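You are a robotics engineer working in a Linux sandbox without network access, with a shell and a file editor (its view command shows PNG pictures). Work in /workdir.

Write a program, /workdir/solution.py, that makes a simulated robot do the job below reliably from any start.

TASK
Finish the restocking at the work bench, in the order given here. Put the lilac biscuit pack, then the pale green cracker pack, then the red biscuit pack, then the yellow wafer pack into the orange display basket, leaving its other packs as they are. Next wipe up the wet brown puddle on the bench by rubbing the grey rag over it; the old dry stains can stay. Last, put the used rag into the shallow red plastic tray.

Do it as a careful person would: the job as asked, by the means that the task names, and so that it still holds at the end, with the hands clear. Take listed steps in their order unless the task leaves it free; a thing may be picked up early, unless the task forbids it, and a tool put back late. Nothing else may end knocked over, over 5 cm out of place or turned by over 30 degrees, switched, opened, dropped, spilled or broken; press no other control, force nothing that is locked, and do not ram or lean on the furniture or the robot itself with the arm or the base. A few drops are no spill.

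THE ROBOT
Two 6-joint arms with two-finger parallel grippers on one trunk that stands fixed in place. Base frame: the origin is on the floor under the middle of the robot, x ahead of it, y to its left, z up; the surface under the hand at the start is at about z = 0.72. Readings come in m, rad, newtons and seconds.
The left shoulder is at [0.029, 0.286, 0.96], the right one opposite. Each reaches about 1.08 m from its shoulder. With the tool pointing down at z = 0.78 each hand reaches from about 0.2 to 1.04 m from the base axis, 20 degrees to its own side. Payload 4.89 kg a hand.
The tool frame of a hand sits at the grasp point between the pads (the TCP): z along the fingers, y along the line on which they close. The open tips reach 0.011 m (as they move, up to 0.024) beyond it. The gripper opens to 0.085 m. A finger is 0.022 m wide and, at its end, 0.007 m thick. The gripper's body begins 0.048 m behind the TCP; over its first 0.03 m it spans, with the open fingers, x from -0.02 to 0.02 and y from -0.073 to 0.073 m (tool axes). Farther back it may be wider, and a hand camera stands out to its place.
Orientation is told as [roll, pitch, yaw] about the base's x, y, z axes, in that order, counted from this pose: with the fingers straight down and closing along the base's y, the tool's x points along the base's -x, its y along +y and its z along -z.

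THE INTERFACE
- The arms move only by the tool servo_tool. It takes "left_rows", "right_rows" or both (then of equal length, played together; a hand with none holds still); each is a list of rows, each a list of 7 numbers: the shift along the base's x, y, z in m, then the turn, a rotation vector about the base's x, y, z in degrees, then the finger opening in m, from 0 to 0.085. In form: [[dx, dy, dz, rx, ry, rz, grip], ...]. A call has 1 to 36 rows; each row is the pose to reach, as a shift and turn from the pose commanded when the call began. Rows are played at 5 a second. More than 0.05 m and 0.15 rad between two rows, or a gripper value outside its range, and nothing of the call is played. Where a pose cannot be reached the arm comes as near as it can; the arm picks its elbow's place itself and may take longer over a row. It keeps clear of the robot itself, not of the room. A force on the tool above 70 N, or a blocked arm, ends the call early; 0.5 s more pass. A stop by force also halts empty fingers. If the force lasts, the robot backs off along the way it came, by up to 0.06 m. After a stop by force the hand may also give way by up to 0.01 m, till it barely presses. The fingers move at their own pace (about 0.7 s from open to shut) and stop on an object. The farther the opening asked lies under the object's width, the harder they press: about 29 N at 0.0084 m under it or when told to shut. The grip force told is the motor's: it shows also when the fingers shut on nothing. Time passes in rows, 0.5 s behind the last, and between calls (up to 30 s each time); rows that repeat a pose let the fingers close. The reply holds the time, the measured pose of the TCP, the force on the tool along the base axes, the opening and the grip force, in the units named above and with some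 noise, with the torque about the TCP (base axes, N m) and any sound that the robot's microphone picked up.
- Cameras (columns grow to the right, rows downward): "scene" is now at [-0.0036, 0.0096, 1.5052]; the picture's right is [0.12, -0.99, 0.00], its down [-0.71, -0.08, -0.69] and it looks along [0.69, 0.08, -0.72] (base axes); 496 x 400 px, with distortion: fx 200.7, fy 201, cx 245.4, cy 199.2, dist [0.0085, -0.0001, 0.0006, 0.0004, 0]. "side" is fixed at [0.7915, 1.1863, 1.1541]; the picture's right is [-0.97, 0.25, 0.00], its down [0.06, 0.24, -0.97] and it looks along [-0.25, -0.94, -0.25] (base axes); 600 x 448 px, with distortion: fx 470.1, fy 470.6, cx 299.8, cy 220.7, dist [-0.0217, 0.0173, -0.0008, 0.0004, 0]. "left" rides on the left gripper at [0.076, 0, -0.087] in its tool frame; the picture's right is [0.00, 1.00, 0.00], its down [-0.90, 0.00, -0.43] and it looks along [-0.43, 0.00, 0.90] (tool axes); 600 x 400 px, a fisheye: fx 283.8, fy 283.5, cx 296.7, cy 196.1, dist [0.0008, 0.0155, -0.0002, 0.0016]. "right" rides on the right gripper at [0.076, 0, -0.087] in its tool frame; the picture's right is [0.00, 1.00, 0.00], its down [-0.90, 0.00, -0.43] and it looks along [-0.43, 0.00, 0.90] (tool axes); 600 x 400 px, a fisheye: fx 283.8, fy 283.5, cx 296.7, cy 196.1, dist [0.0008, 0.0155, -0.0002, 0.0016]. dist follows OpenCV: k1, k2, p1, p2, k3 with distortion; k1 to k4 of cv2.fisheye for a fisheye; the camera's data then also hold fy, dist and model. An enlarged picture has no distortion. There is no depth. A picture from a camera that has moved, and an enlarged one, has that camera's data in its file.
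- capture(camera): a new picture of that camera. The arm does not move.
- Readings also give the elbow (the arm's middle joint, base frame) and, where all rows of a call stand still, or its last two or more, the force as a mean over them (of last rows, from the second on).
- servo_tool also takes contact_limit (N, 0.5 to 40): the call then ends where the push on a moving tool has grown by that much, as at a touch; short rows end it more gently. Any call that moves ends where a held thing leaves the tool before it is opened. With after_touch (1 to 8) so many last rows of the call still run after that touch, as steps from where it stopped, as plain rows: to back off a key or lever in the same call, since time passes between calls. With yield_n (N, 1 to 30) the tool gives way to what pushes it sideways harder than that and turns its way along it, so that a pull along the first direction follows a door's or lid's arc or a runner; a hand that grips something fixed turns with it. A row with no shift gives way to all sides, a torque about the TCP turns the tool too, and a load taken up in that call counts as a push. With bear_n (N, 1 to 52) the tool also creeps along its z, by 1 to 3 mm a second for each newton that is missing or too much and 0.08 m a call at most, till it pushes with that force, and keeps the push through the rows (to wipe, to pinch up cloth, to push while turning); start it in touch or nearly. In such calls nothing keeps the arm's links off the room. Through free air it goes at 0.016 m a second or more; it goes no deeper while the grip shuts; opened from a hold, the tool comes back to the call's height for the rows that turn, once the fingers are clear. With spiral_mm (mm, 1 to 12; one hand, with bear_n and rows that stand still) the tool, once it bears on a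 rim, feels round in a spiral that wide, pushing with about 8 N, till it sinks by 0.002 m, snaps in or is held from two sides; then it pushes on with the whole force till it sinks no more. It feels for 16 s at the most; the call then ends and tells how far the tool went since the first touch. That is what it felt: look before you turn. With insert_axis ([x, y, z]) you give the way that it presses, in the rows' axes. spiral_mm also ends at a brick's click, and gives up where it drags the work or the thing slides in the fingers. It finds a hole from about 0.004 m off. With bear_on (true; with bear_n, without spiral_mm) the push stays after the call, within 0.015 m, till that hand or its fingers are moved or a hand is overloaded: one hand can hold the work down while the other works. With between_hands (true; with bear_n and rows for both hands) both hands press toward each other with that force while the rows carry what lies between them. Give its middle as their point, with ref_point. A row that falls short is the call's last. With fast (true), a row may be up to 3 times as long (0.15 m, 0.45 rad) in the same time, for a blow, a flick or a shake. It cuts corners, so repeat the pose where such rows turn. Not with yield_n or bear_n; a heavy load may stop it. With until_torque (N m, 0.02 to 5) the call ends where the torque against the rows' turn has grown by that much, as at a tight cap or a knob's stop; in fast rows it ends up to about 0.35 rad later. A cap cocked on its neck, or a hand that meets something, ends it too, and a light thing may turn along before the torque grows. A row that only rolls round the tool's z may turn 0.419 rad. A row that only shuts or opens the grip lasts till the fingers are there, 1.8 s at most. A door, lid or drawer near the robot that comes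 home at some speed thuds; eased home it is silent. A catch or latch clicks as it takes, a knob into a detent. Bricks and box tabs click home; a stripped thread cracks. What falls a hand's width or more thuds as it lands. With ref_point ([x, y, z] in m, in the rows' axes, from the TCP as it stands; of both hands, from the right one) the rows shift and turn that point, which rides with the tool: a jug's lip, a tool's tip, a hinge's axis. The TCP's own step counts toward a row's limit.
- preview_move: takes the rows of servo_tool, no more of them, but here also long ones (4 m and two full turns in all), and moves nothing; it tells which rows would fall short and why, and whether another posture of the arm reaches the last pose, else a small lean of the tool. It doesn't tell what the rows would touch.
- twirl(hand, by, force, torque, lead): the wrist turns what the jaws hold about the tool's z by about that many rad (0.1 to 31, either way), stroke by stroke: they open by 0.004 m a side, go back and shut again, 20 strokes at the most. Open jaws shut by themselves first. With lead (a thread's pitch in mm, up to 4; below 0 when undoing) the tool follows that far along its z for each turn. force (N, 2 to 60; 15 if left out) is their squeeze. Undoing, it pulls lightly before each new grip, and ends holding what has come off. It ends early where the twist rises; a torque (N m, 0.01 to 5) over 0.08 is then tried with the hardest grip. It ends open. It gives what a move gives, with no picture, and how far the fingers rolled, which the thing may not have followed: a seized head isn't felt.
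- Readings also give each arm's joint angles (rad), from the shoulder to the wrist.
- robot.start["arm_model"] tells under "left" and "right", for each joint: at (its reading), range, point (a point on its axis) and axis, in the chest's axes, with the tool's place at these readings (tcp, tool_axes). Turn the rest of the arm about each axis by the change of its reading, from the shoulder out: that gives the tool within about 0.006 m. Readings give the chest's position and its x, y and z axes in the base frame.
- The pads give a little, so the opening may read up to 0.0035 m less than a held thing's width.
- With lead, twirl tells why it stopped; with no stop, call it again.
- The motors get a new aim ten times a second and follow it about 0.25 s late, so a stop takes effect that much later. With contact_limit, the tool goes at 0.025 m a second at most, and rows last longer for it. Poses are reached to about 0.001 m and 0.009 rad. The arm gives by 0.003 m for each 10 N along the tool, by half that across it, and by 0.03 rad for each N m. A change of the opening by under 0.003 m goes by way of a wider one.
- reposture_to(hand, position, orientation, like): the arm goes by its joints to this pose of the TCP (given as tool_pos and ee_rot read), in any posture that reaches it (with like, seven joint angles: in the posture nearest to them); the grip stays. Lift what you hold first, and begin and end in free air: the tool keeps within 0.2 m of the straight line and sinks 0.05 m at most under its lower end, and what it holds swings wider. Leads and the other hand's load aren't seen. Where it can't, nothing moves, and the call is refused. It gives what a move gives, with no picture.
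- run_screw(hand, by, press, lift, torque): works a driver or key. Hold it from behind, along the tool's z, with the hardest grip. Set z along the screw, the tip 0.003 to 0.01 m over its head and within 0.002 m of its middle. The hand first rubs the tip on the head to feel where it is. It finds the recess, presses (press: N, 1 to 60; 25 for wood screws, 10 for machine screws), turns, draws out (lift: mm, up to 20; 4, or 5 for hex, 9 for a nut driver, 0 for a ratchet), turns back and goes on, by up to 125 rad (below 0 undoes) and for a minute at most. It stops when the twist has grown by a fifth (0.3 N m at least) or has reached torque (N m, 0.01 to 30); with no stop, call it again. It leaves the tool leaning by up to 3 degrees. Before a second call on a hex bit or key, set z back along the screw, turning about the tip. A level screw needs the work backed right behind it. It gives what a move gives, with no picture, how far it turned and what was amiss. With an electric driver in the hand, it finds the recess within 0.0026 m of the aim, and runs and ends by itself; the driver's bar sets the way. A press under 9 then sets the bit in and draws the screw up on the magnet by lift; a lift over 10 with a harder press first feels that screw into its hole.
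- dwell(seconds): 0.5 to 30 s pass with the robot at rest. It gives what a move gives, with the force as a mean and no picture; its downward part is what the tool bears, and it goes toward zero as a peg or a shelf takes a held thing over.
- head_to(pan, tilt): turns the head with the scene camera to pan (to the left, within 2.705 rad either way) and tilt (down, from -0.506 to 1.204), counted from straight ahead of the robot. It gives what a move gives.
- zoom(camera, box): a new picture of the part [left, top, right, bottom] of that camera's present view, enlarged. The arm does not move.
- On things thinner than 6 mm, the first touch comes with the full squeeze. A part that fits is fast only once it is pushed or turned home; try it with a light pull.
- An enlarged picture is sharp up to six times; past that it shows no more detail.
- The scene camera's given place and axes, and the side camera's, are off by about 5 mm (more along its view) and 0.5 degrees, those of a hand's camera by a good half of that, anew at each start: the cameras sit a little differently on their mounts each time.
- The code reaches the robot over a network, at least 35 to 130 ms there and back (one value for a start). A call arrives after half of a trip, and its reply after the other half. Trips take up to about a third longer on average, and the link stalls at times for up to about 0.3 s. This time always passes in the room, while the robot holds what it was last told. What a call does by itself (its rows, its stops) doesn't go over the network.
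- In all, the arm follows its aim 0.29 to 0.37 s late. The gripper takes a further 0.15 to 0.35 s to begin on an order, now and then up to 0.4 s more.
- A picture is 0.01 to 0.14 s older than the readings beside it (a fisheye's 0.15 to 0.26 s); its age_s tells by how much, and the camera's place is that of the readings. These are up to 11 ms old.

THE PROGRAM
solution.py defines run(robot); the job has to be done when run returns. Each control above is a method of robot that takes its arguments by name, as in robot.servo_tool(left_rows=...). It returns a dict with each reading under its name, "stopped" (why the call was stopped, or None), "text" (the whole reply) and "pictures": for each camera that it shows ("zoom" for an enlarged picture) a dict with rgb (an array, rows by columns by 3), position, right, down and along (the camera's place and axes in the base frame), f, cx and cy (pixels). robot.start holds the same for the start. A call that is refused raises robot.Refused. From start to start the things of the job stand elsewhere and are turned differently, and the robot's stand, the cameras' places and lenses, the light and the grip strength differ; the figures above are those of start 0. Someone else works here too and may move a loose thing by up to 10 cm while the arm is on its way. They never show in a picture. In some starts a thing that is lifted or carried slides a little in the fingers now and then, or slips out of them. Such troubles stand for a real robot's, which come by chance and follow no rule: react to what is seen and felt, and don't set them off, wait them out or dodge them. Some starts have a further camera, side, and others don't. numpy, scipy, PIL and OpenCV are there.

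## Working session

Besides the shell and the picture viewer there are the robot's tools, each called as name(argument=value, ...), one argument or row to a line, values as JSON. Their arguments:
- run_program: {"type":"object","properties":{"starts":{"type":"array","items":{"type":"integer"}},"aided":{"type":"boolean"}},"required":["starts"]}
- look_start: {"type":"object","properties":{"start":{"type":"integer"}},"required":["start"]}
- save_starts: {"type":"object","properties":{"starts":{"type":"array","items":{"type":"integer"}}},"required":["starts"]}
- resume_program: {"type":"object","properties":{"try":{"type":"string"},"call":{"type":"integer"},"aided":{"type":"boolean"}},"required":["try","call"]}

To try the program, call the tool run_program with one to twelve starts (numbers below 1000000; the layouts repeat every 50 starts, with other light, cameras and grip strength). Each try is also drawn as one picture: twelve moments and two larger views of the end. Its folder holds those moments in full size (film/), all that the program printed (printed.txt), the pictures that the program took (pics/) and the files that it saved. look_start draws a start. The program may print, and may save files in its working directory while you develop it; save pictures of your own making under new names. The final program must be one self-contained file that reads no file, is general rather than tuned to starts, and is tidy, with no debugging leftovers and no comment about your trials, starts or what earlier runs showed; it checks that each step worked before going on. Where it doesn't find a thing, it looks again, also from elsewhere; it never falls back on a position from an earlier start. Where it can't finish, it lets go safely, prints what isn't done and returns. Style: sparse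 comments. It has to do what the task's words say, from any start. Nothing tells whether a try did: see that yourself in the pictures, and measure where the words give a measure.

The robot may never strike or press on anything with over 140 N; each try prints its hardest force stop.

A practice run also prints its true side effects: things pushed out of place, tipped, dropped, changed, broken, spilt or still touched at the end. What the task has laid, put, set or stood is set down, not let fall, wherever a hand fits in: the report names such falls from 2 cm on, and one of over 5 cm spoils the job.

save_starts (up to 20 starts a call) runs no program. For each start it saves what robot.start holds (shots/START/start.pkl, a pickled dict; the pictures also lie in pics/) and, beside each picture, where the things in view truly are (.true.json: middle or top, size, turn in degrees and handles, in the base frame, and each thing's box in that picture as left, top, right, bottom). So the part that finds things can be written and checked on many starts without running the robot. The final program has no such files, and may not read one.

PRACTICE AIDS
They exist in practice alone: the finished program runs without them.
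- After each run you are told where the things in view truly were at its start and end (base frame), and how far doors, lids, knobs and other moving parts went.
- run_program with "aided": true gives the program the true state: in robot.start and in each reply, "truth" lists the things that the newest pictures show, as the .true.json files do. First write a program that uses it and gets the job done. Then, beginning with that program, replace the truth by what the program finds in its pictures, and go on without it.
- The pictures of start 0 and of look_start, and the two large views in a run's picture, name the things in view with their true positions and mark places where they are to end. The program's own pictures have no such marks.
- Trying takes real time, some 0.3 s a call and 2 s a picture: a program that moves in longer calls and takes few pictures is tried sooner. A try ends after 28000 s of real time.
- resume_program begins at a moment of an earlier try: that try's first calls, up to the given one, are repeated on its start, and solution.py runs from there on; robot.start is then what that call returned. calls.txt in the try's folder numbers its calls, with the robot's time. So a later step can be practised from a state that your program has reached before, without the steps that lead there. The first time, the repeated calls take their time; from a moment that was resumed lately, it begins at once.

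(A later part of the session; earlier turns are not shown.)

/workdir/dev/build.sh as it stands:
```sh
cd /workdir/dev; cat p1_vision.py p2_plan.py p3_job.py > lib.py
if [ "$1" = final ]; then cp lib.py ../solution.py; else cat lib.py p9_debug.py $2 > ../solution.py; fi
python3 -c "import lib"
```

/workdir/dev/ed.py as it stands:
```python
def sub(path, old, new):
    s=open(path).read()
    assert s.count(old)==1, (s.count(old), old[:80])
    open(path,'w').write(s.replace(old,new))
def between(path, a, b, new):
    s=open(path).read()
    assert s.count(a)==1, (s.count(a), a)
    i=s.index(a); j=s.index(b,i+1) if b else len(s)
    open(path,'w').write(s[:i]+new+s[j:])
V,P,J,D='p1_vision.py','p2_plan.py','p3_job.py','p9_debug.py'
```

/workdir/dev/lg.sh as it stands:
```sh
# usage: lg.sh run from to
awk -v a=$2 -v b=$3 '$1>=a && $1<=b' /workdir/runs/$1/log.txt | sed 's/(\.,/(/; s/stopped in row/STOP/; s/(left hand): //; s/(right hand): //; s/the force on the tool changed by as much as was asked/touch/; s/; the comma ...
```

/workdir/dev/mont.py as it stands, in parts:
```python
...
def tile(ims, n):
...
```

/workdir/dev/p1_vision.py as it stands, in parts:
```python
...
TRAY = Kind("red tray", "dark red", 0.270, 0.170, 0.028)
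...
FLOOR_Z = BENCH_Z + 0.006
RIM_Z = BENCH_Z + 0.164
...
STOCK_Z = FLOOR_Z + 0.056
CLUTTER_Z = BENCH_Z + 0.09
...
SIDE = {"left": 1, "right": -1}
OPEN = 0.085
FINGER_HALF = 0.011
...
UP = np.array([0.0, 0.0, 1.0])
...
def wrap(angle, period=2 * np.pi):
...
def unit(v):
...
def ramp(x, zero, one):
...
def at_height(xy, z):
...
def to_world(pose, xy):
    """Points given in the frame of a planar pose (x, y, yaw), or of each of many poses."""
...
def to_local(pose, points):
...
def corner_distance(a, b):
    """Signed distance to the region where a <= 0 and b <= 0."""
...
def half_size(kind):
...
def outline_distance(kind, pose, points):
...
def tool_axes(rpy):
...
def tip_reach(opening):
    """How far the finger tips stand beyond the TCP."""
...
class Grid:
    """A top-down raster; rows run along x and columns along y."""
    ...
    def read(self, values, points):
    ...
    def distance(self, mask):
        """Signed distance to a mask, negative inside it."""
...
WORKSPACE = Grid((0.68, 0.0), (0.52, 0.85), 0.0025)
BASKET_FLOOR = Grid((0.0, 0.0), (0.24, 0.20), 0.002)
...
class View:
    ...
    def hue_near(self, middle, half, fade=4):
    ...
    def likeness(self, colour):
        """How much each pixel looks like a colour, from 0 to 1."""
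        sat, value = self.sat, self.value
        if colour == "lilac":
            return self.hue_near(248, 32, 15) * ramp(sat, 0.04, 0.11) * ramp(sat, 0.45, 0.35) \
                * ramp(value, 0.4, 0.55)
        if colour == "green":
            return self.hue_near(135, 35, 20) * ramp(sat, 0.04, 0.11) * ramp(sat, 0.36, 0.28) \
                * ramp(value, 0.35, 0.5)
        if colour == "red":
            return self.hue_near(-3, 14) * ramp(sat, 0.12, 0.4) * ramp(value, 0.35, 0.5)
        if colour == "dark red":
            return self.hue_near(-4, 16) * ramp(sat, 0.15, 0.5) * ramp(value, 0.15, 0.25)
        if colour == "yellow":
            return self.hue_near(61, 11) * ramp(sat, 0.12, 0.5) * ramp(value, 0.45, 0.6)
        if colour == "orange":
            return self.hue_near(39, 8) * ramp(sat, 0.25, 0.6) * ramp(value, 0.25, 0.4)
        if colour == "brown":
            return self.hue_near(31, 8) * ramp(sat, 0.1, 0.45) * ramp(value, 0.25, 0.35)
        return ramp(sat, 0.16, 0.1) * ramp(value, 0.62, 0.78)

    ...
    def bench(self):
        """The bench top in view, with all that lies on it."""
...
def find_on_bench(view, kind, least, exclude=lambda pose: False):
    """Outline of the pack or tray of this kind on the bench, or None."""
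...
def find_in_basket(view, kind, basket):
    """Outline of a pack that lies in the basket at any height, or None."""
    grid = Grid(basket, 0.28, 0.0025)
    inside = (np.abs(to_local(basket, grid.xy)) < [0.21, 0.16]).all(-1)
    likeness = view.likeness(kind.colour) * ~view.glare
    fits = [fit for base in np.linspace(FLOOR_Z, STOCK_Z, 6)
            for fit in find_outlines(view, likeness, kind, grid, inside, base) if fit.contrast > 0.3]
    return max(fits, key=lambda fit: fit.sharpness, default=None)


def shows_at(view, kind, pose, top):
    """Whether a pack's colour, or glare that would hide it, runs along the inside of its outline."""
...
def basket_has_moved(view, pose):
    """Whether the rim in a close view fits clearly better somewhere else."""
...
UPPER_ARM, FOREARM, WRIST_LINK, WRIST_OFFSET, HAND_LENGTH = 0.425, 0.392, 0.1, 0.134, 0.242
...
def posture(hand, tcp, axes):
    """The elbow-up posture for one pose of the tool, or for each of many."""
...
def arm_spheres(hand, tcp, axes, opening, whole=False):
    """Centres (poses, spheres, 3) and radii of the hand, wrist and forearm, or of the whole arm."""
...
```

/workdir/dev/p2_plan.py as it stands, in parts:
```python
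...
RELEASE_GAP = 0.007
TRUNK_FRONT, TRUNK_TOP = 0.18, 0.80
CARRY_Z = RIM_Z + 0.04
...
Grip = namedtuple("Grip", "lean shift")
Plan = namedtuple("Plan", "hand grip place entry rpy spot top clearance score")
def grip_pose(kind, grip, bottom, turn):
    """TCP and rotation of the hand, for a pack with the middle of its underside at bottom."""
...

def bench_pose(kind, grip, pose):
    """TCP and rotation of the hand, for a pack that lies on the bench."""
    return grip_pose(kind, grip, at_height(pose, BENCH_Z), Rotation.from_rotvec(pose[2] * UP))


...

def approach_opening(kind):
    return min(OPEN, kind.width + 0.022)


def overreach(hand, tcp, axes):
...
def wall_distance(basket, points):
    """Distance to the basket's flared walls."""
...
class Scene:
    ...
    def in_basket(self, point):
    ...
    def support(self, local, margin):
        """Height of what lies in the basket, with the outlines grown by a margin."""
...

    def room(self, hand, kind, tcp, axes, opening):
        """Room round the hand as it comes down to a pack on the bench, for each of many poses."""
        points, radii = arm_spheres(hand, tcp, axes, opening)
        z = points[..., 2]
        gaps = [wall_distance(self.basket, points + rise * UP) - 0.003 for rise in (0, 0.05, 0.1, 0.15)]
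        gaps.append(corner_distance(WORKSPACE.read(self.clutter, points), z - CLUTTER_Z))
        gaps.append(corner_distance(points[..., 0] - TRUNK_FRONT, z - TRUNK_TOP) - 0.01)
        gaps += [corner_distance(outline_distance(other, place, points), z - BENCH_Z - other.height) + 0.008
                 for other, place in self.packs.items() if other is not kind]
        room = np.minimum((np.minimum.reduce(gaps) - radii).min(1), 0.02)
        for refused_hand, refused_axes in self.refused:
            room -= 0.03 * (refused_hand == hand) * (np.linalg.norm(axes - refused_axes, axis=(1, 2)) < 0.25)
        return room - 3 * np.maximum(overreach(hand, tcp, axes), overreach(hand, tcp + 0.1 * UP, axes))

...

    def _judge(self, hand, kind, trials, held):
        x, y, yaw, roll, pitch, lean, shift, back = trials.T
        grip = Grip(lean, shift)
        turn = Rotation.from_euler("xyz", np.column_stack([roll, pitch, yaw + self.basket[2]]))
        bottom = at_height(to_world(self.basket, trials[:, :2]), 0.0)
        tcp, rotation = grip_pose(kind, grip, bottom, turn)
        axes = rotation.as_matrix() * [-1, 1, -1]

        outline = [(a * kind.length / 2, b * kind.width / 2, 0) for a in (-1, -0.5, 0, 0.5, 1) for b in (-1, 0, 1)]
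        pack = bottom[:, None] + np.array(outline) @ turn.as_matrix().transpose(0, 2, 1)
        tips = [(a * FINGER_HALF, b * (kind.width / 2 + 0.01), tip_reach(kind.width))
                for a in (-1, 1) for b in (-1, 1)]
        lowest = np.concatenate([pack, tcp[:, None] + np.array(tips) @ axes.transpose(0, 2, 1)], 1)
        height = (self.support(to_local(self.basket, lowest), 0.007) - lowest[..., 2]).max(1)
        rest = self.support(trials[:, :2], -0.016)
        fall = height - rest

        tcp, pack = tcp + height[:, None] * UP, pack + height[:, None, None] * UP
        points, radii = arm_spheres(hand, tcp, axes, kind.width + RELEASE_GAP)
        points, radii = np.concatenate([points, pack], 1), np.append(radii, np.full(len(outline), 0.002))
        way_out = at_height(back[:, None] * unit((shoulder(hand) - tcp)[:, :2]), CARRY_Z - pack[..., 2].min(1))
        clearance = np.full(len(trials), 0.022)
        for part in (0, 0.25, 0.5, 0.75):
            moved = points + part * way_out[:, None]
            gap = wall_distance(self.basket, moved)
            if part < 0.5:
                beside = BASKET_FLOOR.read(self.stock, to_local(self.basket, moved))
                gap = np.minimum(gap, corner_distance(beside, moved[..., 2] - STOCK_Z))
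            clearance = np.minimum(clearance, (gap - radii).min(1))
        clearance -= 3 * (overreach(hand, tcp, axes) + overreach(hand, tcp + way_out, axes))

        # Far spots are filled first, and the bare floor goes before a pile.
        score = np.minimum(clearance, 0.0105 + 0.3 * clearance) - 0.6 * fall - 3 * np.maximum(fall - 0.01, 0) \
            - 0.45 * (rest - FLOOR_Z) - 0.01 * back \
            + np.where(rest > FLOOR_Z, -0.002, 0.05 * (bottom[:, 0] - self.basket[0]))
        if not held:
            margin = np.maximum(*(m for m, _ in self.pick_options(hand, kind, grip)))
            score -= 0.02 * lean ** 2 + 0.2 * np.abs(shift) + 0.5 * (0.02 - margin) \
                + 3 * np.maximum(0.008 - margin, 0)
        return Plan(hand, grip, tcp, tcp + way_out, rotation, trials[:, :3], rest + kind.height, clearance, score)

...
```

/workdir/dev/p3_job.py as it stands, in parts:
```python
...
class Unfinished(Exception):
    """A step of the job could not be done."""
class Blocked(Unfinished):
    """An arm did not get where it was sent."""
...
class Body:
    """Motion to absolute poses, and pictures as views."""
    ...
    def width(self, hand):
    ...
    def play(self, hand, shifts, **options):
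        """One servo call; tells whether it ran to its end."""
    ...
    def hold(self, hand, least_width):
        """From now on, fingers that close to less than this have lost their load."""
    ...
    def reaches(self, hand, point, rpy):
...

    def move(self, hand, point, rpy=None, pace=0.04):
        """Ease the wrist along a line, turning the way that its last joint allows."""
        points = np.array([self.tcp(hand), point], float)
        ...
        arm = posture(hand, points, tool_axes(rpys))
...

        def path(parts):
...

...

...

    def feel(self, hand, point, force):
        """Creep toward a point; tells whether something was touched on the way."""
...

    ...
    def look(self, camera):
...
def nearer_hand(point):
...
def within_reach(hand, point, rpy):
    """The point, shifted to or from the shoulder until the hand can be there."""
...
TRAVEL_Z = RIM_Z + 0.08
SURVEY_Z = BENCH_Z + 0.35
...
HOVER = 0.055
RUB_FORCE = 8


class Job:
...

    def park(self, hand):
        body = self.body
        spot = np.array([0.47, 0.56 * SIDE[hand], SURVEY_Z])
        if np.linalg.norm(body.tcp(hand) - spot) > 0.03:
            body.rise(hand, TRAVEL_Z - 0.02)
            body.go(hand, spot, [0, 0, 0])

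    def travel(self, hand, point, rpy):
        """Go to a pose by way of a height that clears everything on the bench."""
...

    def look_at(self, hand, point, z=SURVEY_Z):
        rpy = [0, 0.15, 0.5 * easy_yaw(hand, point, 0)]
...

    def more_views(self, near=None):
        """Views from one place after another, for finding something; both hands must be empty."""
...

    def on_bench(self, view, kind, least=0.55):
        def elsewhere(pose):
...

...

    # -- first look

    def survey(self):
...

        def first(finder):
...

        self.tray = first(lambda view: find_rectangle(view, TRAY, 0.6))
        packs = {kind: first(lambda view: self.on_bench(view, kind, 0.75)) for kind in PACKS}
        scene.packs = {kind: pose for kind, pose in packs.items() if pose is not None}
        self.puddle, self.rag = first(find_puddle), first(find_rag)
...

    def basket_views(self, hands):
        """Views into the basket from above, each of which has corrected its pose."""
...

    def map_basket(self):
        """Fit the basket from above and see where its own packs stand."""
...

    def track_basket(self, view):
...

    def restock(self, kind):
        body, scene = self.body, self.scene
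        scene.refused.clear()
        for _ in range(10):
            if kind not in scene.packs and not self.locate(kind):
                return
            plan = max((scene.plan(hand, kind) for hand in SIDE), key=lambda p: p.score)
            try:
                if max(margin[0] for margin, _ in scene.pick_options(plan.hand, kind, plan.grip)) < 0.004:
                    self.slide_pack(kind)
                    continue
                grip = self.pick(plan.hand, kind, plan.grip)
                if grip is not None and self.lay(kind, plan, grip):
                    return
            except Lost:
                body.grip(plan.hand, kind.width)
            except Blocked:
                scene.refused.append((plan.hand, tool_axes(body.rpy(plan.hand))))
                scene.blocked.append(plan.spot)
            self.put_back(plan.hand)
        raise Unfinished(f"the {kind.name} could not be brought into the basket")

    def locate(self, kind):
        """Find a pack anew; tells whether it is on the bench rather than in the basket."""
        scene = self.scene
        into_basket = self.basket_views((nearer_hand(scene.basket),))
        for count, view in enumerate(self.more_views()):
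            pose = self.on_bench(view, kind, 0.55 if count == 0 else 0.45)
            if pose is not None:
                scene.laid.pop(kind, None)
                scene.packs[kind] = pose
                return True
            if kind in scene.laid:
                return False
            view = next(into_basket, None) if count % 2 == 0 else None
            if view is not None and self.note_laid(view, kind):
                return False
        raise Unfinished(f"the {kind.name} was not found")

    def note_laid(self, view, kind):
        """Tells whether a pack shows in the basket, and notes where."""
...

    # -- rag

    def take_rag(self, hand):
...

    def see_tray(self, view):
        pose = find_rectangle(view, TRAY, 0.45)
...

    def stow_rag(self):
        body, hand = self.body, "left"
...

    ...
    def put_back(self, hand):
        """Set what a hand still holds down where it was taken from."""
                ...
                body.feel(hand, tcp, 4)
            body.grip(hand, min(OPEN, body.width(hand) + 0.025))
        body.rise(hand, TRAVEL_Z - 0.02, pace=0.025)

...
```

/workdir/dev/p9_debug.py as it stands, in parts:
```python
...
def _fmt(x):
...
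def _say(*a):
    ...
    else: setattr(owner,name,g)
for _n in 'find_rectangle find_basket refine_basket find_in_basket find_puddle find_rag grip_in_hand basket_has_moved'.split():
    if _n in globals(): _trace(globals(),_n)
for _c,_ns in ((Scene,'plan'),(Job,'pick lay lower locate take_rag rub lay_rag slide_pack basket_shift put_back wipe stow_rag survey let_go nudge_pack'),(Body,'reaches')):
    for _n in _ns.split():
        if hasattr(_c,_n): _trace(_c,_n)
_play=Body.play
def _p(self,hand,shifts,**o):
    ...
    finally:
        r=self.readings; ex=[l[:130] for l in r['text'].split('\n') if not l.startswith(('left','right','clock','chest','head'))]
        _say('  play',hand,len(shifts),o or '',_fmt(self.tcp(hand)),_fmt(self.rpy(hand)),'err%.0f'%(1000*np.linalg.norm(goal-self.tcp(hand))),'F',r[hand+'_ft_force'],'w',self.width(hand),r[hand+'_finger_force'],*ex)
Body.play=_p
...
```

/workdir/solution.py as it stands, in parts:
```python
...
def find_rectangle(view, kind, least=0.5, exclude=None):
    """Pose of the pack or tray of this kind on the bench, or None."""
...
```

View /tmp/v.png

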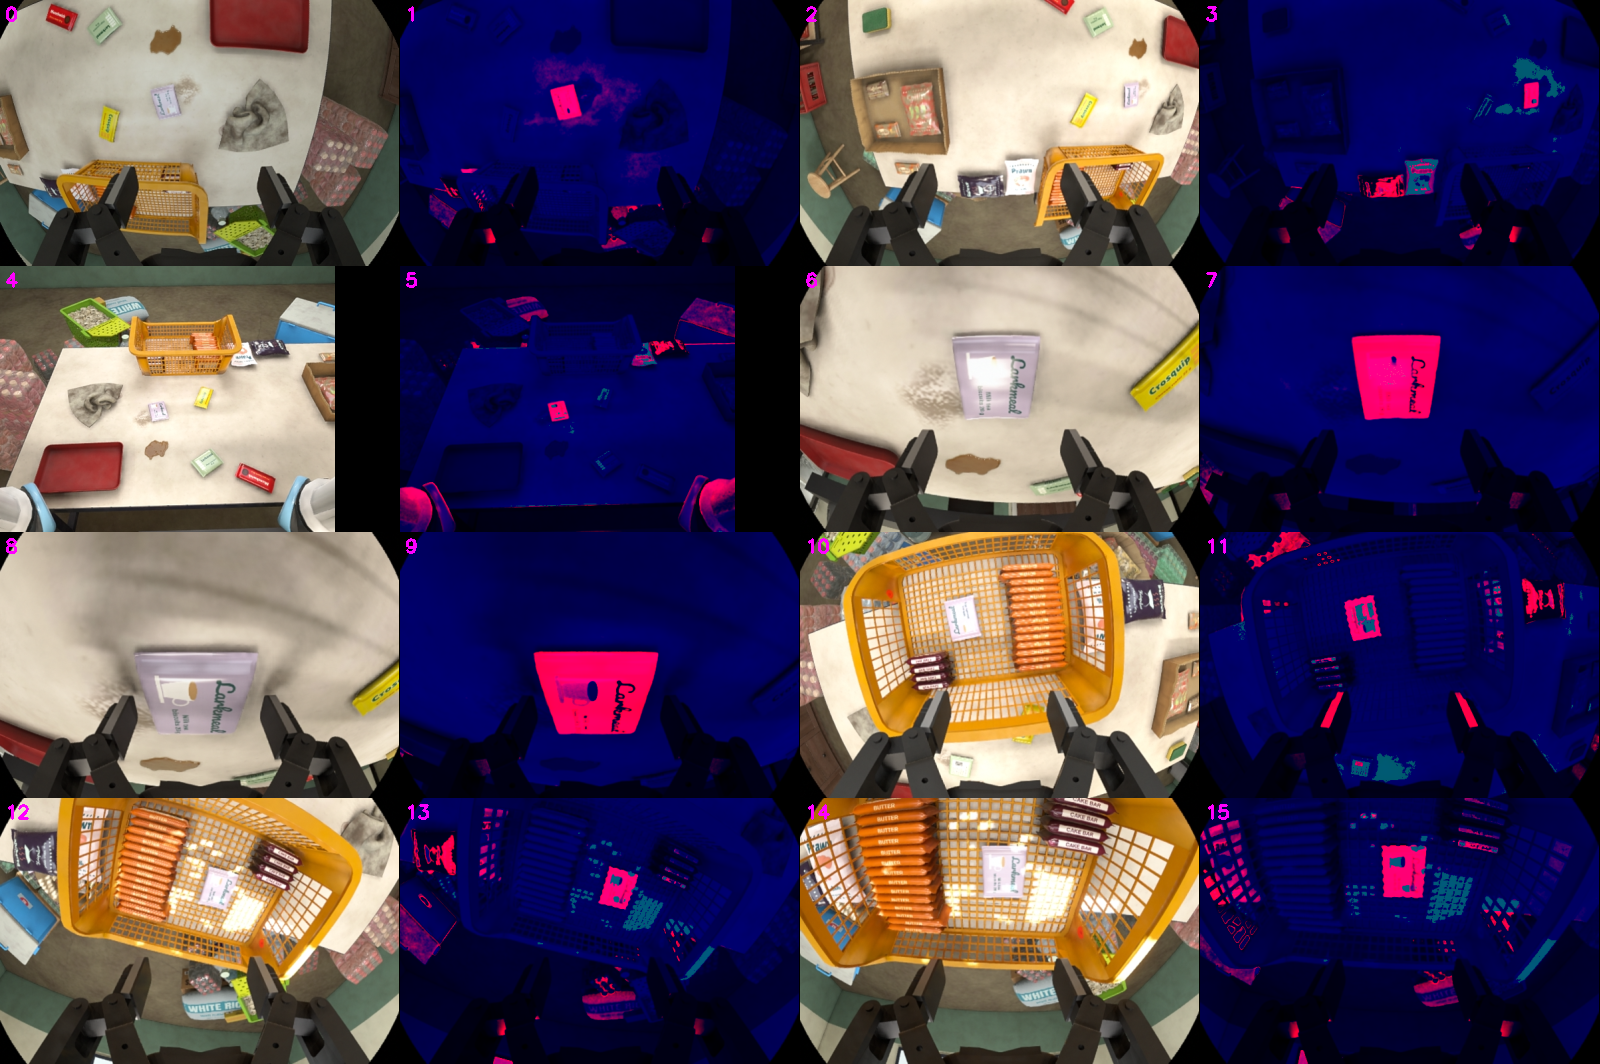

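```bash
cd /workdir/dev; python3 - <<'E'
from ed import *
sub(V,'self.hue_near(248, 32, 15) * ramp(sat, 0.04, 0.11)','self.hue_near(248, 32, 15) * ramp(sat, 0.05, 0.115)')
sub(V,'''if fit.contrast > 0.3]
    return max(fits, key=lambda fit: fit.sharpness, default=None)
''','''if fit.contrast > 0.35]
    if not fits:
        return None
    best = max(fits, key=lambda fit: fit.sharpness)
    bases = np.unique(np.maximum(best.base + np.linspace(-0.009, 0.009, 7), FLOOR_Z))
    return max((fit_outline(view, likeness, kind, [best.pose], base) for base in bases),
               key=lambda fit: fit.sharpness)
''')
between(P,'def bench_pose(','def approach_opening','''def lying_pose(kind, grip, pose, base):
    """TCP and rotation of the hand, for a pack that lies flat."""
    return grip_pose(kind, grip, at_height(pose, base), Rotation.from_rotvec(pose[2] * UP))


def grip_in_hand(view, kind, grip, tcp, rpy):
    """The grip on a held pack as the hand's camera shows it, or None if the pack hangs askew."""
    home, rotation = lying_pose(kind, grip, np.zeros(3), 0)
    turn = rotation * Rotation.from_euler("xyz", rpy).inv()
    moved = copy.copy(view)
    moved.picture = dict(view.picture, position=home + turn.apply(view.picture["position"] - tcp),
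                         **{axis: turn.apply(np.array(view.picture[axis])) for axis in ("right", "down", "along")})
    seeds = np.outer(np.linspace(-0.04, 0.04, 17), [1, 0, 0])
    fit = fit_outline(moved, view.likeness(kind.colour), kind, seeds, 0)
    return Grip(grip.lean, grip.shift - fit.pose[0]) if fit.contrast > 0.45 else None


''')
between(P,'    def room(','    def _judge','''    def stock_distance(self, points):
        beside = BASKET_FLOOR.read(self.stock, to_local(self.basket, points))
        return corner_distance(beside, points[..., 2] - STOCK_Z)

    def pack_distances(self, kind, points):
        """Distances to the packs of the job other than this one."""
        z, local = points[..., 2], to_local(self.basket, points)
        return [corner_distance(outline_distance(other, lying.pose, points), z - lying.base - other.height)
                for other, lying in self.packs.items() if other is not kind] \\
            + [corner_distance(outline_distance(other, spot, local), z - top)
               for other, (spot, top) in self.laid.items() if other is not kind]

    def room(self, hand, kind, tcp, axes, opening):
        """Room round the hand as it comes down to a pack, for each of many poses."""
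        points, radii = arm_spheres(hand, tcp, axes, opening)
        z = points[..., 2]
        gaps = [wall_distance(self.basket, points + rise * UP) - 0.003 for rise in (0, 0.05, 0.1, 0.15)]
        gaps += [self.stock_distance(points) + 0.003,
                 corner_distance(WORKSPACE.read(self.clutter, points), z - CLUTTER_Z),
                 corner_distance(points[..., 0] - TRUNK_FRONT, z - TRUNK_TOP) - 0.01]
        gaps += [gap + 0.008 for gap in self.pack_distances(kind, points)]
        room = np.minimum((np.minimum.reduce(gaps) - radii).min(1), 0.02)
        for refused_hand, refused_axes in self.refused:
            room -= 0.03 * (refused_hand == hand) * (np.linalg.norm(axes - refused_axes, axis=(1, 2)) < 0.25)
        return room - 3 * np.maximum(overreach(hand, tcp, axes), overreach(hand, tcp + 0.1 * UP, axes))

    def pick_options(self, hand, kind, grip, slide=0.0):
        """The pack's pose as taken from either end, each with the room for the given grips."""
        lying, options = self.packs[kind], []
        for pose in (lying.pose, lying.pose + np.pi * UP):
            tcp, rotation = lying_pose(kind, Grip(*map(np.atleast_1d, grip)), pose, lying.base)
            axes = rotation.as_matrix() * [-1, 1, -1]
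            options.append((self.room(hand, kind, tcp + slide, axes, approach_opening(kind)), pose))
        return options

    def way_out(self, kind, bench):
        """A short slide that brings a hemmed-in pack to where a hand can take it."""
        pose, base = self.packs[kind][:2]
        turns = np.radians(np.arange(0, 360, 20))[:, None, None]
        slides = at_height(np.dstack([np.cos(turns), np.sin(turns)]) * np.linspace(0, 0.14, 8)[:, None], 0)
        outline = Grid((0, 0), half_size(kind), 0.011).xy.reshape(-1, 2)
        points = at_height(to_world(pose, outline), base + 0.004) + slides[:, :, None]
        gaps = [wall_distance(self.basket, points), self.stock_distance(points),
                WORKSPACE.read(self.clutter, points)]
        gaps += [0.3 * gap for gap in self.pack_distances(kind, points)]
        if not self.in_basket(pose):
            gaps.append(-WORKSPACE.read(WORKSPACE.distance(bench), points))
        squeeze = np.minimum.accumulate(np.minimum(np.minimum.reduce(gaps).min(-1), 0), 1)
        leans, shifts = (np.tile(part.ravel(), squeeze.size)
                         for part in np.meshgrid([-0.35, 0, 0.35], [-0.025, 0, 0.025]))
        rooms = [room.reshape(*squeeze.shape, -1).max(-1) for hand in SIDE for room, _ in
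                 self.pick_options(hand, kind, Grip(leans, shifts), np.repeat(slides.reshape(-1, 3), 9, 0))]
        score = (np.max(rooms, 0) + 4 * squeeze - 0.05 * np.linalg.norm(slides, axis=-1))[:, 1:]
        return slides[:, 1:][np.unravel_index(score.argmax(), score.shape)]

    def press_pose(self, kind, slide):
        """The roomiest way to slide a pack with the shut fingers: room, hand, TCP and orientation."""
        (pose, base), count, options = self.packs[kind][:2], 1500, []
        spots = self.random.uniform(-0.65, 0.65, (count, 2)) * half_size(kind)
        rpys = self.random.uniform(-1, 1, (count, 3)) * [0.2, 0.6, np.pi]
        axes = tool_axes(rpys)
        top = base + kind.height + FINGER_HALF * np.abs(np.sin(rpys[:, 1]))
        tcp = at_height(to_world(pose, spots), top) - tip_reach(0) * axes[..., 2]
        for hand in SIDE:
            room = np.minimum(*(self.room(hand, kind, at, axes, 0) for at in (tcp, tcp + slide)))
            best = np.argmax(room - 0.01 * (rpys[:, :2] ** 2).sum(1) - 0.2 * np.linalg.norm(spots, axis=1))
            options.append((room[best], hand, tcp[best], rpys[best]))
        return max(options, key=lambda option: option[0])

''')
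sub(P,'''        fall = height - rest
''','''        under = self.support(to_local(self.basket, pack), 0.005).max(1)
        fall = height - rest
        off_pile = sum(np.linalg.norm(trials[:, :2] - spot[:2], axis=1)
                       * (outline_distance(other, spot, trials[:, :2]) < 0.02)
                       for other, (spot, _) in self.laid.items())
''')
sub(P,'''                beside = BASKET_FLOOR.read(self.stock, to_local(self.basket, moved))
                gap = np.minimum(gap, corner_distance(beside, moved[..., 2] - STOCK_Z))
''','''                gap = np.minimum(gap, self.stock_distance(moved))
''')
sub(P,'''- 0.45 * (rest - FLOOR_Z) - 0.01 * back \\''','''- 0.45 * (rest - FLOOR_Z) - 2 * (under - rest) - 0.08 * off_pile - 0.01 * back \\''')
sub(P,'trials[:, :3], rest + kind.height,','trials[:, :3], under + kind.height,')

between(J,'    def move(self','    def feel(','''    def path(self, hand, stops, pace):
        """Poses, a row apart, that ease the wrist through stops and turn it the way its last joint allows."""
        points = np.array([self.tcp(hand), *(point for point, _ in stops)], float)
        rpys = np.array([self.rpy(hand), *(rpy for _, rpy in stops)], float)
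        arm = posture(hand, points, tool_axes(rpys))
        rpys[:, 2] = arm.heading + arm.roll + wrap(rpys[:, 2] - arm.heading - arm.roll)
        corners = np.hstack([arm.wrist, rpys])

        def tcps(states):
            return states[:, :3] + HAND_LENGTH * tool_axes(states[:, 3:])[..., 2]

        states = [corners[0]] * 2
        for a, b in zip(corners, corners[1:]):
            length = 20 * np.linalg.norm(np.diff(tcps(np.linspace(a, b, 21)), axis=0), axis=1).max()
            steps = max(length / pace, np.abs(b - a)[3:].sum() / 0.135, 1)
            states.extend(np.linspace(a, b, int(np.ceil(steps)) + 1)[1:])
        states = np.array(states + [corners[-1]] * 3)
        states = (states[:-2] + states[1:-1] + states[2:]) / 3
        return tcps(states), states[:, 3:]

    def move(self, hand, stops, pace):
        """Tells whether the last of the stops was reached."""
        points, rpys = self.path(hand, stops, pace)
        while len(points):
            count = np.cumprod(np.abs(rpys[:36] - rpys[0]).sum(1) < 2.8).sum()
            played = self.play(hand, self.shifts(hand, points[:count], rpys[:count]))
            left = self.shifts(hand, points[count - 1], rpys[count - 1])
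            if not played or np.linalg.norm(left[:3]) > 0.009 or np.linalg.norm(left[3:]) > 3:
                return False
            # The next call starts with the pose just reached, which keeps its first row short.
            points, rpys = (part[count - (count < len(part)):] for part in (points, rpys))
        return True

    def follow(self, hand, route, pace=0.04):
        """Follow the stops that route() gives, asking for them anew if the arm is held up."""
        for _ in range(3):
            if self.move(hand, route(), pace):
                return
            self.play(hand, np.zeros((3, 6)))
            pace = min(pace, 0.02)
        raise Blocked(f"the {hand} arm did not reach {np.round(route()[-1][0], 2)}")

    def go(self, hand, point, rpy=None, pace=0.04):
        stops = [(point, self.rpy(hand) if rpy is None else rpy)]
        self.follow(hand, lambda: stops, pace)

    def above(self, hand, z):
        return within_reach(hand, at_height(self.tcp(hand), z), self.rpy(hand))

    def rise(self, hand, z, pace=0.04):
        if self.tcp(hand)[2] < z - 0.01:
            self.go(hand, self.above(hand, z), pace=pace)

    def travel(self, hand, point, rpy):
        """Go to a pose by way of a height that clears everything on the bench."""
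        def route():
            shift, stops = self.shifts(hand, point, rpy), []
            near = 0.04 if min(point[2], self.tcp(hand)[2]) > CARRY_Z else 0.01
            if np.linalg.norm(shift[:2]) > near or np.linalg.norm(shift[3:]) > 5:
                if self.tcp(hand)[2] < TRAVEL_Z - 0.02:
                    stops.append((self.above(hand, TRAVEL_Z), self.rpy(hand)))
                if point[2] < TRAVEL_Z - 0.03:
                    stops.append((within_reach(hand, at_height(point, TRAVEL_Z), rpy), rpy))
            return stops + [(point, rpy)]

        if (np.abs(self.shifts(hand, point, rpy)) > [0.005] * 3 + [1.5] * 3).any():
            self.follow(hand, route)

''')
between(J,'    def park(self','    def look_at','''    def park(self, hand):
        self.body.travel(hand, np.array([0.47, 0.56 * SIDE[hand], SURVEY_Z]), [0, 0, 0])

    def travel(self, hand, point, rpy):
        self.park(other(hand))
        self.body.travel(hand, point, rpy)

''')
between(J,'    def on_bench(self','    # -- first look','''    def on_bench(self, view, kind, least):
        def elsewhere(pose):
            on_tray = self.tray is not None and outline_distance(TRAY, self.tray, pose) < 0.01
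            return self.scene.in_basket(pose) or on_tray and kind.colour in TRAY.colour \\
                or WORKSPACE.read(self.scene.clutter, pose[None])[0] < -0.01

        return find_on_bench(view, kind, least, elsewhere)

    def see_pack(self, view, kind):
        """A pack's outline in a close view of where it was last seen, or None."""
        scene = self.scene
        if scene.in_basket(scene.packs[kind].pose):
            return find_in_basket(view, kind, scene.basket)
        return self.on_bench(view, kind, 0.45)

    def see_tray(self, view, least=0.4):
        found = find_on_bench(view, TRAY, least)
        if found is not None:
            self.tray = found.pose
        return found is not None

''')
between(J,'    def see_tray(self, view):','    def stow_rag','')
sub(J,'self.tray = first(lambda view: find_rectangle(view, TRAY, 0.6))','any(self.see_tray(view, 0.6) for view in views)')
sub(J,'{kind: pose for kind, pose in packs.items() if pose is not None}','{kind: found for kind, found in packs.items() if found is not None}')
between(J,'    def restock(self, kind):','    # -- rag','''    def restock(self, kind):
        body, scene = self.body, self.scene
        scene.refused.clear()
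        for _ in range(12):
            if kind not in scene.packs:
                scene.packs[kind] = self.locate(kind)
            plan = max((scene.plan(hand, kind) for hand in SIDE), key=lambda p: p.score)
            try:
                if max(room[0] for room, _ in scene.pick_options(plan.hand, kind, plan.grip)) > 0.003:
                    grip = self.pick(kind, plan)
                    if grip is not None and self.lay(kind, plan, grip):
                        return
                elif not self.slide_pack(kind):
                    break
            except Lost:
                body.grip(plan.hand, kind.width)
            except Blocked:
                scene.refused.append((plan.hand, tool_axes(body.rpy(plan.hand))))
                scene.blocked.append(plan.spot)
            self.put_back(plan.hand)
        pose, base = (scene.packs.pop(kind, None) or self.locate(kind))[:2]
        if not scene.in_basket(pose):
            raise Unfinished(f"the {kind.name} could not be brought into the basket")
        print(f"The {kind.name} fell into the basket and could not be taken up again to be set down.")
        scene.laid[kind] = at_height(to_local(scene.basket, pose), pose[2] - scene.basket[2]), base + kind.height

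    def locate(self, kind):
        """Find a pack anew, on the bench or in the basket."""
        into_basket = self.basket_views((nearer_hand(self.scene.basket),))
        for count, view in enumerate(self.more_views()):
            found = self.on_bench(view, kind, 0.45)
            if found is None and count % 2 == 0:
                view = next(into_basket, None)
                found = view and find_in_basket(view, kind, self.scene.basket)
            if found is not None:
                return found
        raise Unfinished(f"the {kind.name} was not found")

    def pick(self, kind, plan):
        """Take up a pack; gives the grip as it came out, or None to plan again."""
        body, scene, hand, grip = self.body, self.scene, plan.hand, plan.grip
        roll = posture(hand, plan.place, tool_axes(plan.rpy)).roll

        def ease(option):
            room, pose = option
            tcp, rpy = self.grasp(kind, grip, pose[2])
            return room[0] - 0.001 * abs(posture(hand, tcp, tool_axes(rpy)).roll - roll)

        yaw = max(scene.pick_options(hand, kind, grip), key=ease)[1][2]
        aim, aim_rpy = self.grasp(kind, grip, yaw)
        body.grips[hand] = approach_opening(kind)
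        self.travel(hand, aim + HOVER * UP, aim_rpy)
        if not self.sight(hand, kind):
            return None
        tcp, rpy = self.grasp(kind, grip, yaw)
        if np.linalg.norm(tcp - aim) > 0.02 or abs(wrap(rpy[2] - aim_rpy[2])) > 0.15:
            return None
        if not body.reaches(hand, tcp, rpy):
            raise Blocked(f"the {kind.name} is out of reach")
        body.go(hand, tcp + 0.02 * UP, rpy)
        touched = body.feel(hand, tcp, 4)
        if not self.sight(hand, kind):
            return None
        off = to_local([*self.grasp(kind, grip, yaw)[0][:2], rpy[2]], body.tcp(hand))
        if (np.abs(off) > [0.012, 0.008]).any():
            return None
        if touched:
            # The tips swing down as they close.
            swing = tip_reach(kind.width) - tip_reach(approach_opening(kind))
            body.go(hand, body.tcp(hand) + swing * UP)
        if abs(body.grip(hand, 0) - kind.width) > 0.006:
            body.grip(hand, approach_opening(kind))
            return None
        body.hold(hand, kind.width - 0.012)
        self.taken_from[hand] = body.tcp(hand), body.rpy(hand)
        del scene.packs[kind]
        return Grip(grip.lean, grip.shift + off[0])

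    def grasp(self, kind, grip, yaw):
        """TCP and orientation for gripping a pack where it was last seen, from the end nearest a yaw."""
        (x, y, seen_yaw), base = self.scene.packs[kind][:2]
        tcp, rotation = lying_pose(kind, grip, np.array([x, y, yaw + wrap(seen_yaw - yaw, np.pi)]), base)
        return tcp, rotation.as_euler("xyz")

    def sight(self, hand, kind):
        """Update a pack's pose from the hand's camera; tells whether it is still there."""
        found = self.scene.packs[kind] = self.see_pack(self.body.look(hand), kind)
        if found is None:
            del self.scene.packs[kind]
        return found is not None

    def slide_pack(self, kind):
        """Draw a hemmed-in pack into the open with the finger tips; tells whether they can get at it."""
        body, scene = self.body, self.scene
        slide = scene.way_out(kind, body.bench)
        room, hand, tcp, rpy = scene.press_pose(kind, slide)
        if room < 0:
            return False
        before = scene.packs[kind]
        self.body.rise(hand, TRAVEL_Z)
        body.grips[hand] = 0.0
        self.travel(hand, tcp + HOVER * UP, rpy)
        if self.sight(hand, kind):
            error = at_height(scene.packs[kind].pose - before.pose, 0)
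            if np.linalg.norm(error) > 0.015:
                return True
            tcp = tcp + error
        if body.feel(hand, tcp - 0.02 * UP, 3):
            steps = np.clip(np.arange(-2, 18) / 16, 0, 1)
            body.play(hand, np.outer(steps, [*slide, 0, 0, 0]), bear_n=SLIDE_FORCE)
        body.rise(hand, tcp[2] + 0.1, pace=0.02)
        scene.packs[kind] = before
        scene.refused.clear()
        self.sight(hand, kind)
        body.rise(hand, TRAVEL_Z)
        return True

    def lay(self, kind, plan, grip):
        """Carry a held pack to the basket and set it down; tells whether it then lies there."""
        body, scene, hand = self.body, self.scene, plan.hand
        for attempt in range(6):
            self.travel(hand, plan.entry, plan.rpy)
            view = body.look(hand)
            seen = grip_in_hand(view, kind, grip, body.tcp(hand), body.rpy(hand))
            grip = seen or grip
            if attempt < 3 and (basket_has_moved(view, scene.basket) and self.basket_shift(hand) > 0.006
                                or abs(grip.shift - plan.grip.shift) > 0.008):
                plan = scene.plan(hand, kind, grip)
                continue
            if plan.clearance < 0:
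                break
            self.travel(hand, plan.entry, plan.rpy)
            if seen and not scene.blocked:
                body.go(hand, plan.place + 0.025 * unit(plan.entry - plan.place), pace=0.03)
            excess = self.lower(hand, plan)
            if excess < min(0.016 + 0.008 * len(scene.blocked), 0.035):
                body.grip(hand, kind.width + RELEASE_GAP)
                scene.laid[kind] = plan.spot, plan.top + max(excess, 0)
                scene.blocked.clear()
                body.go(hand, plan.entry, pace=0.025)
                return self.check_laid(hand, kind)
            scene.blocked.append(plan.spot)
            body.go(hand, plan.entry, pace=0.025)
            if len(scene.blocked) == 1:
                self.basket_shift(hand)
            plan = scene.plan(hand, kind, grip)
        return False

    def lower(self, hand, plan):
        """Go down into the basket until the pack rests; tells how much higher than planned that is."""
        body = self.body
        for force in (2.5, 3.5, 3.5):
            before = body.tcp(hand)[2]
            body.feel(hand, plan.place - 0.012 * UP, force)
            excess = body.tcp(hand)[2] - plan.place[2]
            if excess < 0.006 or before - body.tcp(hand)[2] < 0.002:
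                break
        return excess

    def basket_shift(self, hand):
        """Look at the basket again, and tell how far it was from where it was thought to be."""
        before = self.scene.basket
        next(self.basket_views((hand,), nearest_first=True), None)
        return np.linalg.norm((self.scene.basket - before) * [1, 1, 0.1])

    def check_laid(self, hand, kind):
        """A pack counts as laid if it shows in the basket, or at least nowhere on the bench."""
        scene, view = self.scene, self.body.look(hand)
        spot, top = scene.laid[kind]
        pose = at_height(to_world(scene.basket, spot[:2]), spot[2] + scene.basket[2])
        if shows_at(view, kind, pose, top) or find_in_basket(view, kind, scene.basket):
            return True
        found = self.on_bench(next(self.more_views()), kind, 0.5)
        if found is not None:
            scene.packs[kind] = found
            del scene.laid[kind]
        return found is None

''')
between(J,'    def basket_views(','    def map_basket','''    def basket_views(self, hands, nearest_first=False):
        """Views into the basket from above, each of which has corrected its pose."""
        body = self.body
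        for hand in hands:
            above = at_height(self.scene.basket, RIM_Z + 0.16)
            heading = posture(hand, above, tool_axes([0, 0, 0])).heading
            rolls = [-SIDE[hand] * roll for roll in (2.8, 0.1, 1.6)]
            if nearest_first:
                now = posture(hand, body.tcp(hand), tool_axes(body.rpy(hand))).roll
                rolls = sorted((-2.8, 0, 2.8), key=lambda roll: abs(roll - now))
            for roll in rolls:
                rpy = [0, 0.2 if abs(roll) > 1 else -0.2, heading + roll]
                self.travel(hand, within_reach(hand, above, rpy), rpy)
                view = body.look(hand)
                if self.track_basket(view):
                    yield view

''')
sub(J,'RUB_FORCE = 8\n','RUB_FORCE = 8\nSLIDE_FORCE = 3\n')
sub(J,'''            body.grip(hand, min(OPEN, body.width(hand) + 0.025))
''','''            body.grip(hand, min(OPEN, max(body.width(hand) + 0.01, 0.05)))
''')
sub(D,'find_rectangle find_basket','find_on_bench shows_at find_basket')
sub(D,"(Scene,'plan')","(Scene,'plan way_out press_pose')")
sub(D," put_back","")
sub(D,"(Body,'reaches')","(Body,'')")
sub(D,"""        _say('  play'""","""        if np.linalg.norm(goal-self.tcp(hand))>0.012 and not r['stopped'] and not o: ex=[r['text'].replace('\\n',' | ')]
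        _say('  play'""")
sub(D,"_play=Body.play","""_fo=fit_outline
def fit_outline(view,l,kind,seeds,base):
    r=_fo(view,l,kind,seeds,base)
    if base==0: _say('inhand',_fmt(r))
    return r
_play=Body.play""")
E
sh build.sh; cat > sm.sh <<'E'
# summary of anomalies in a batch
for d in /workdir/runs/$1_*; do r=$(basename $d); echo "== $r"; sh /workdir/dev/lg.sh $r 8 5000 ${2:-150} | sed 's/Plan([^)]*)/P/' | grep "None$\|False$\|RAISED\|moved.*True\|thud\|left the\|slide_pack\|basket_shift\|lower.*-> 0.0[1-9]\|clock:" | grep -v "has_moved.*False\|survey\|let_go\|take_rag.*None\|rub (.*None\|wipe (\|_rag (left) -> None\|stow_rag (.) -> None"; done
E
sed -i "s/| cut -c1-/| sed 's\/Plan([^)]*),\\\\?\\\\(.*->\\\\|.*RAISED\\\\)\/P\\\\1\/' | cut -c1-/" lg.sh; sh lg.sh 009_start2 280 290
```

```text
 286.6   play right 36 {'contact_limit': 2.5} [0.925 -0.045 0.783] [0.155 0.302 -1.986] err24 F [0.0, 0.9, 2.0] w 0.0543 29.6 STOP 34 touch
 287.7   play right 6 {'contact_limit': 2.5} [0.925 -0.045 0.783] [0.155 0.302 -1.986] err24 F [-0.8, 0.1, 2.2] w 0.0543 29.4 STOP 2 touch
 287.7 lower (right,P) -> False
```

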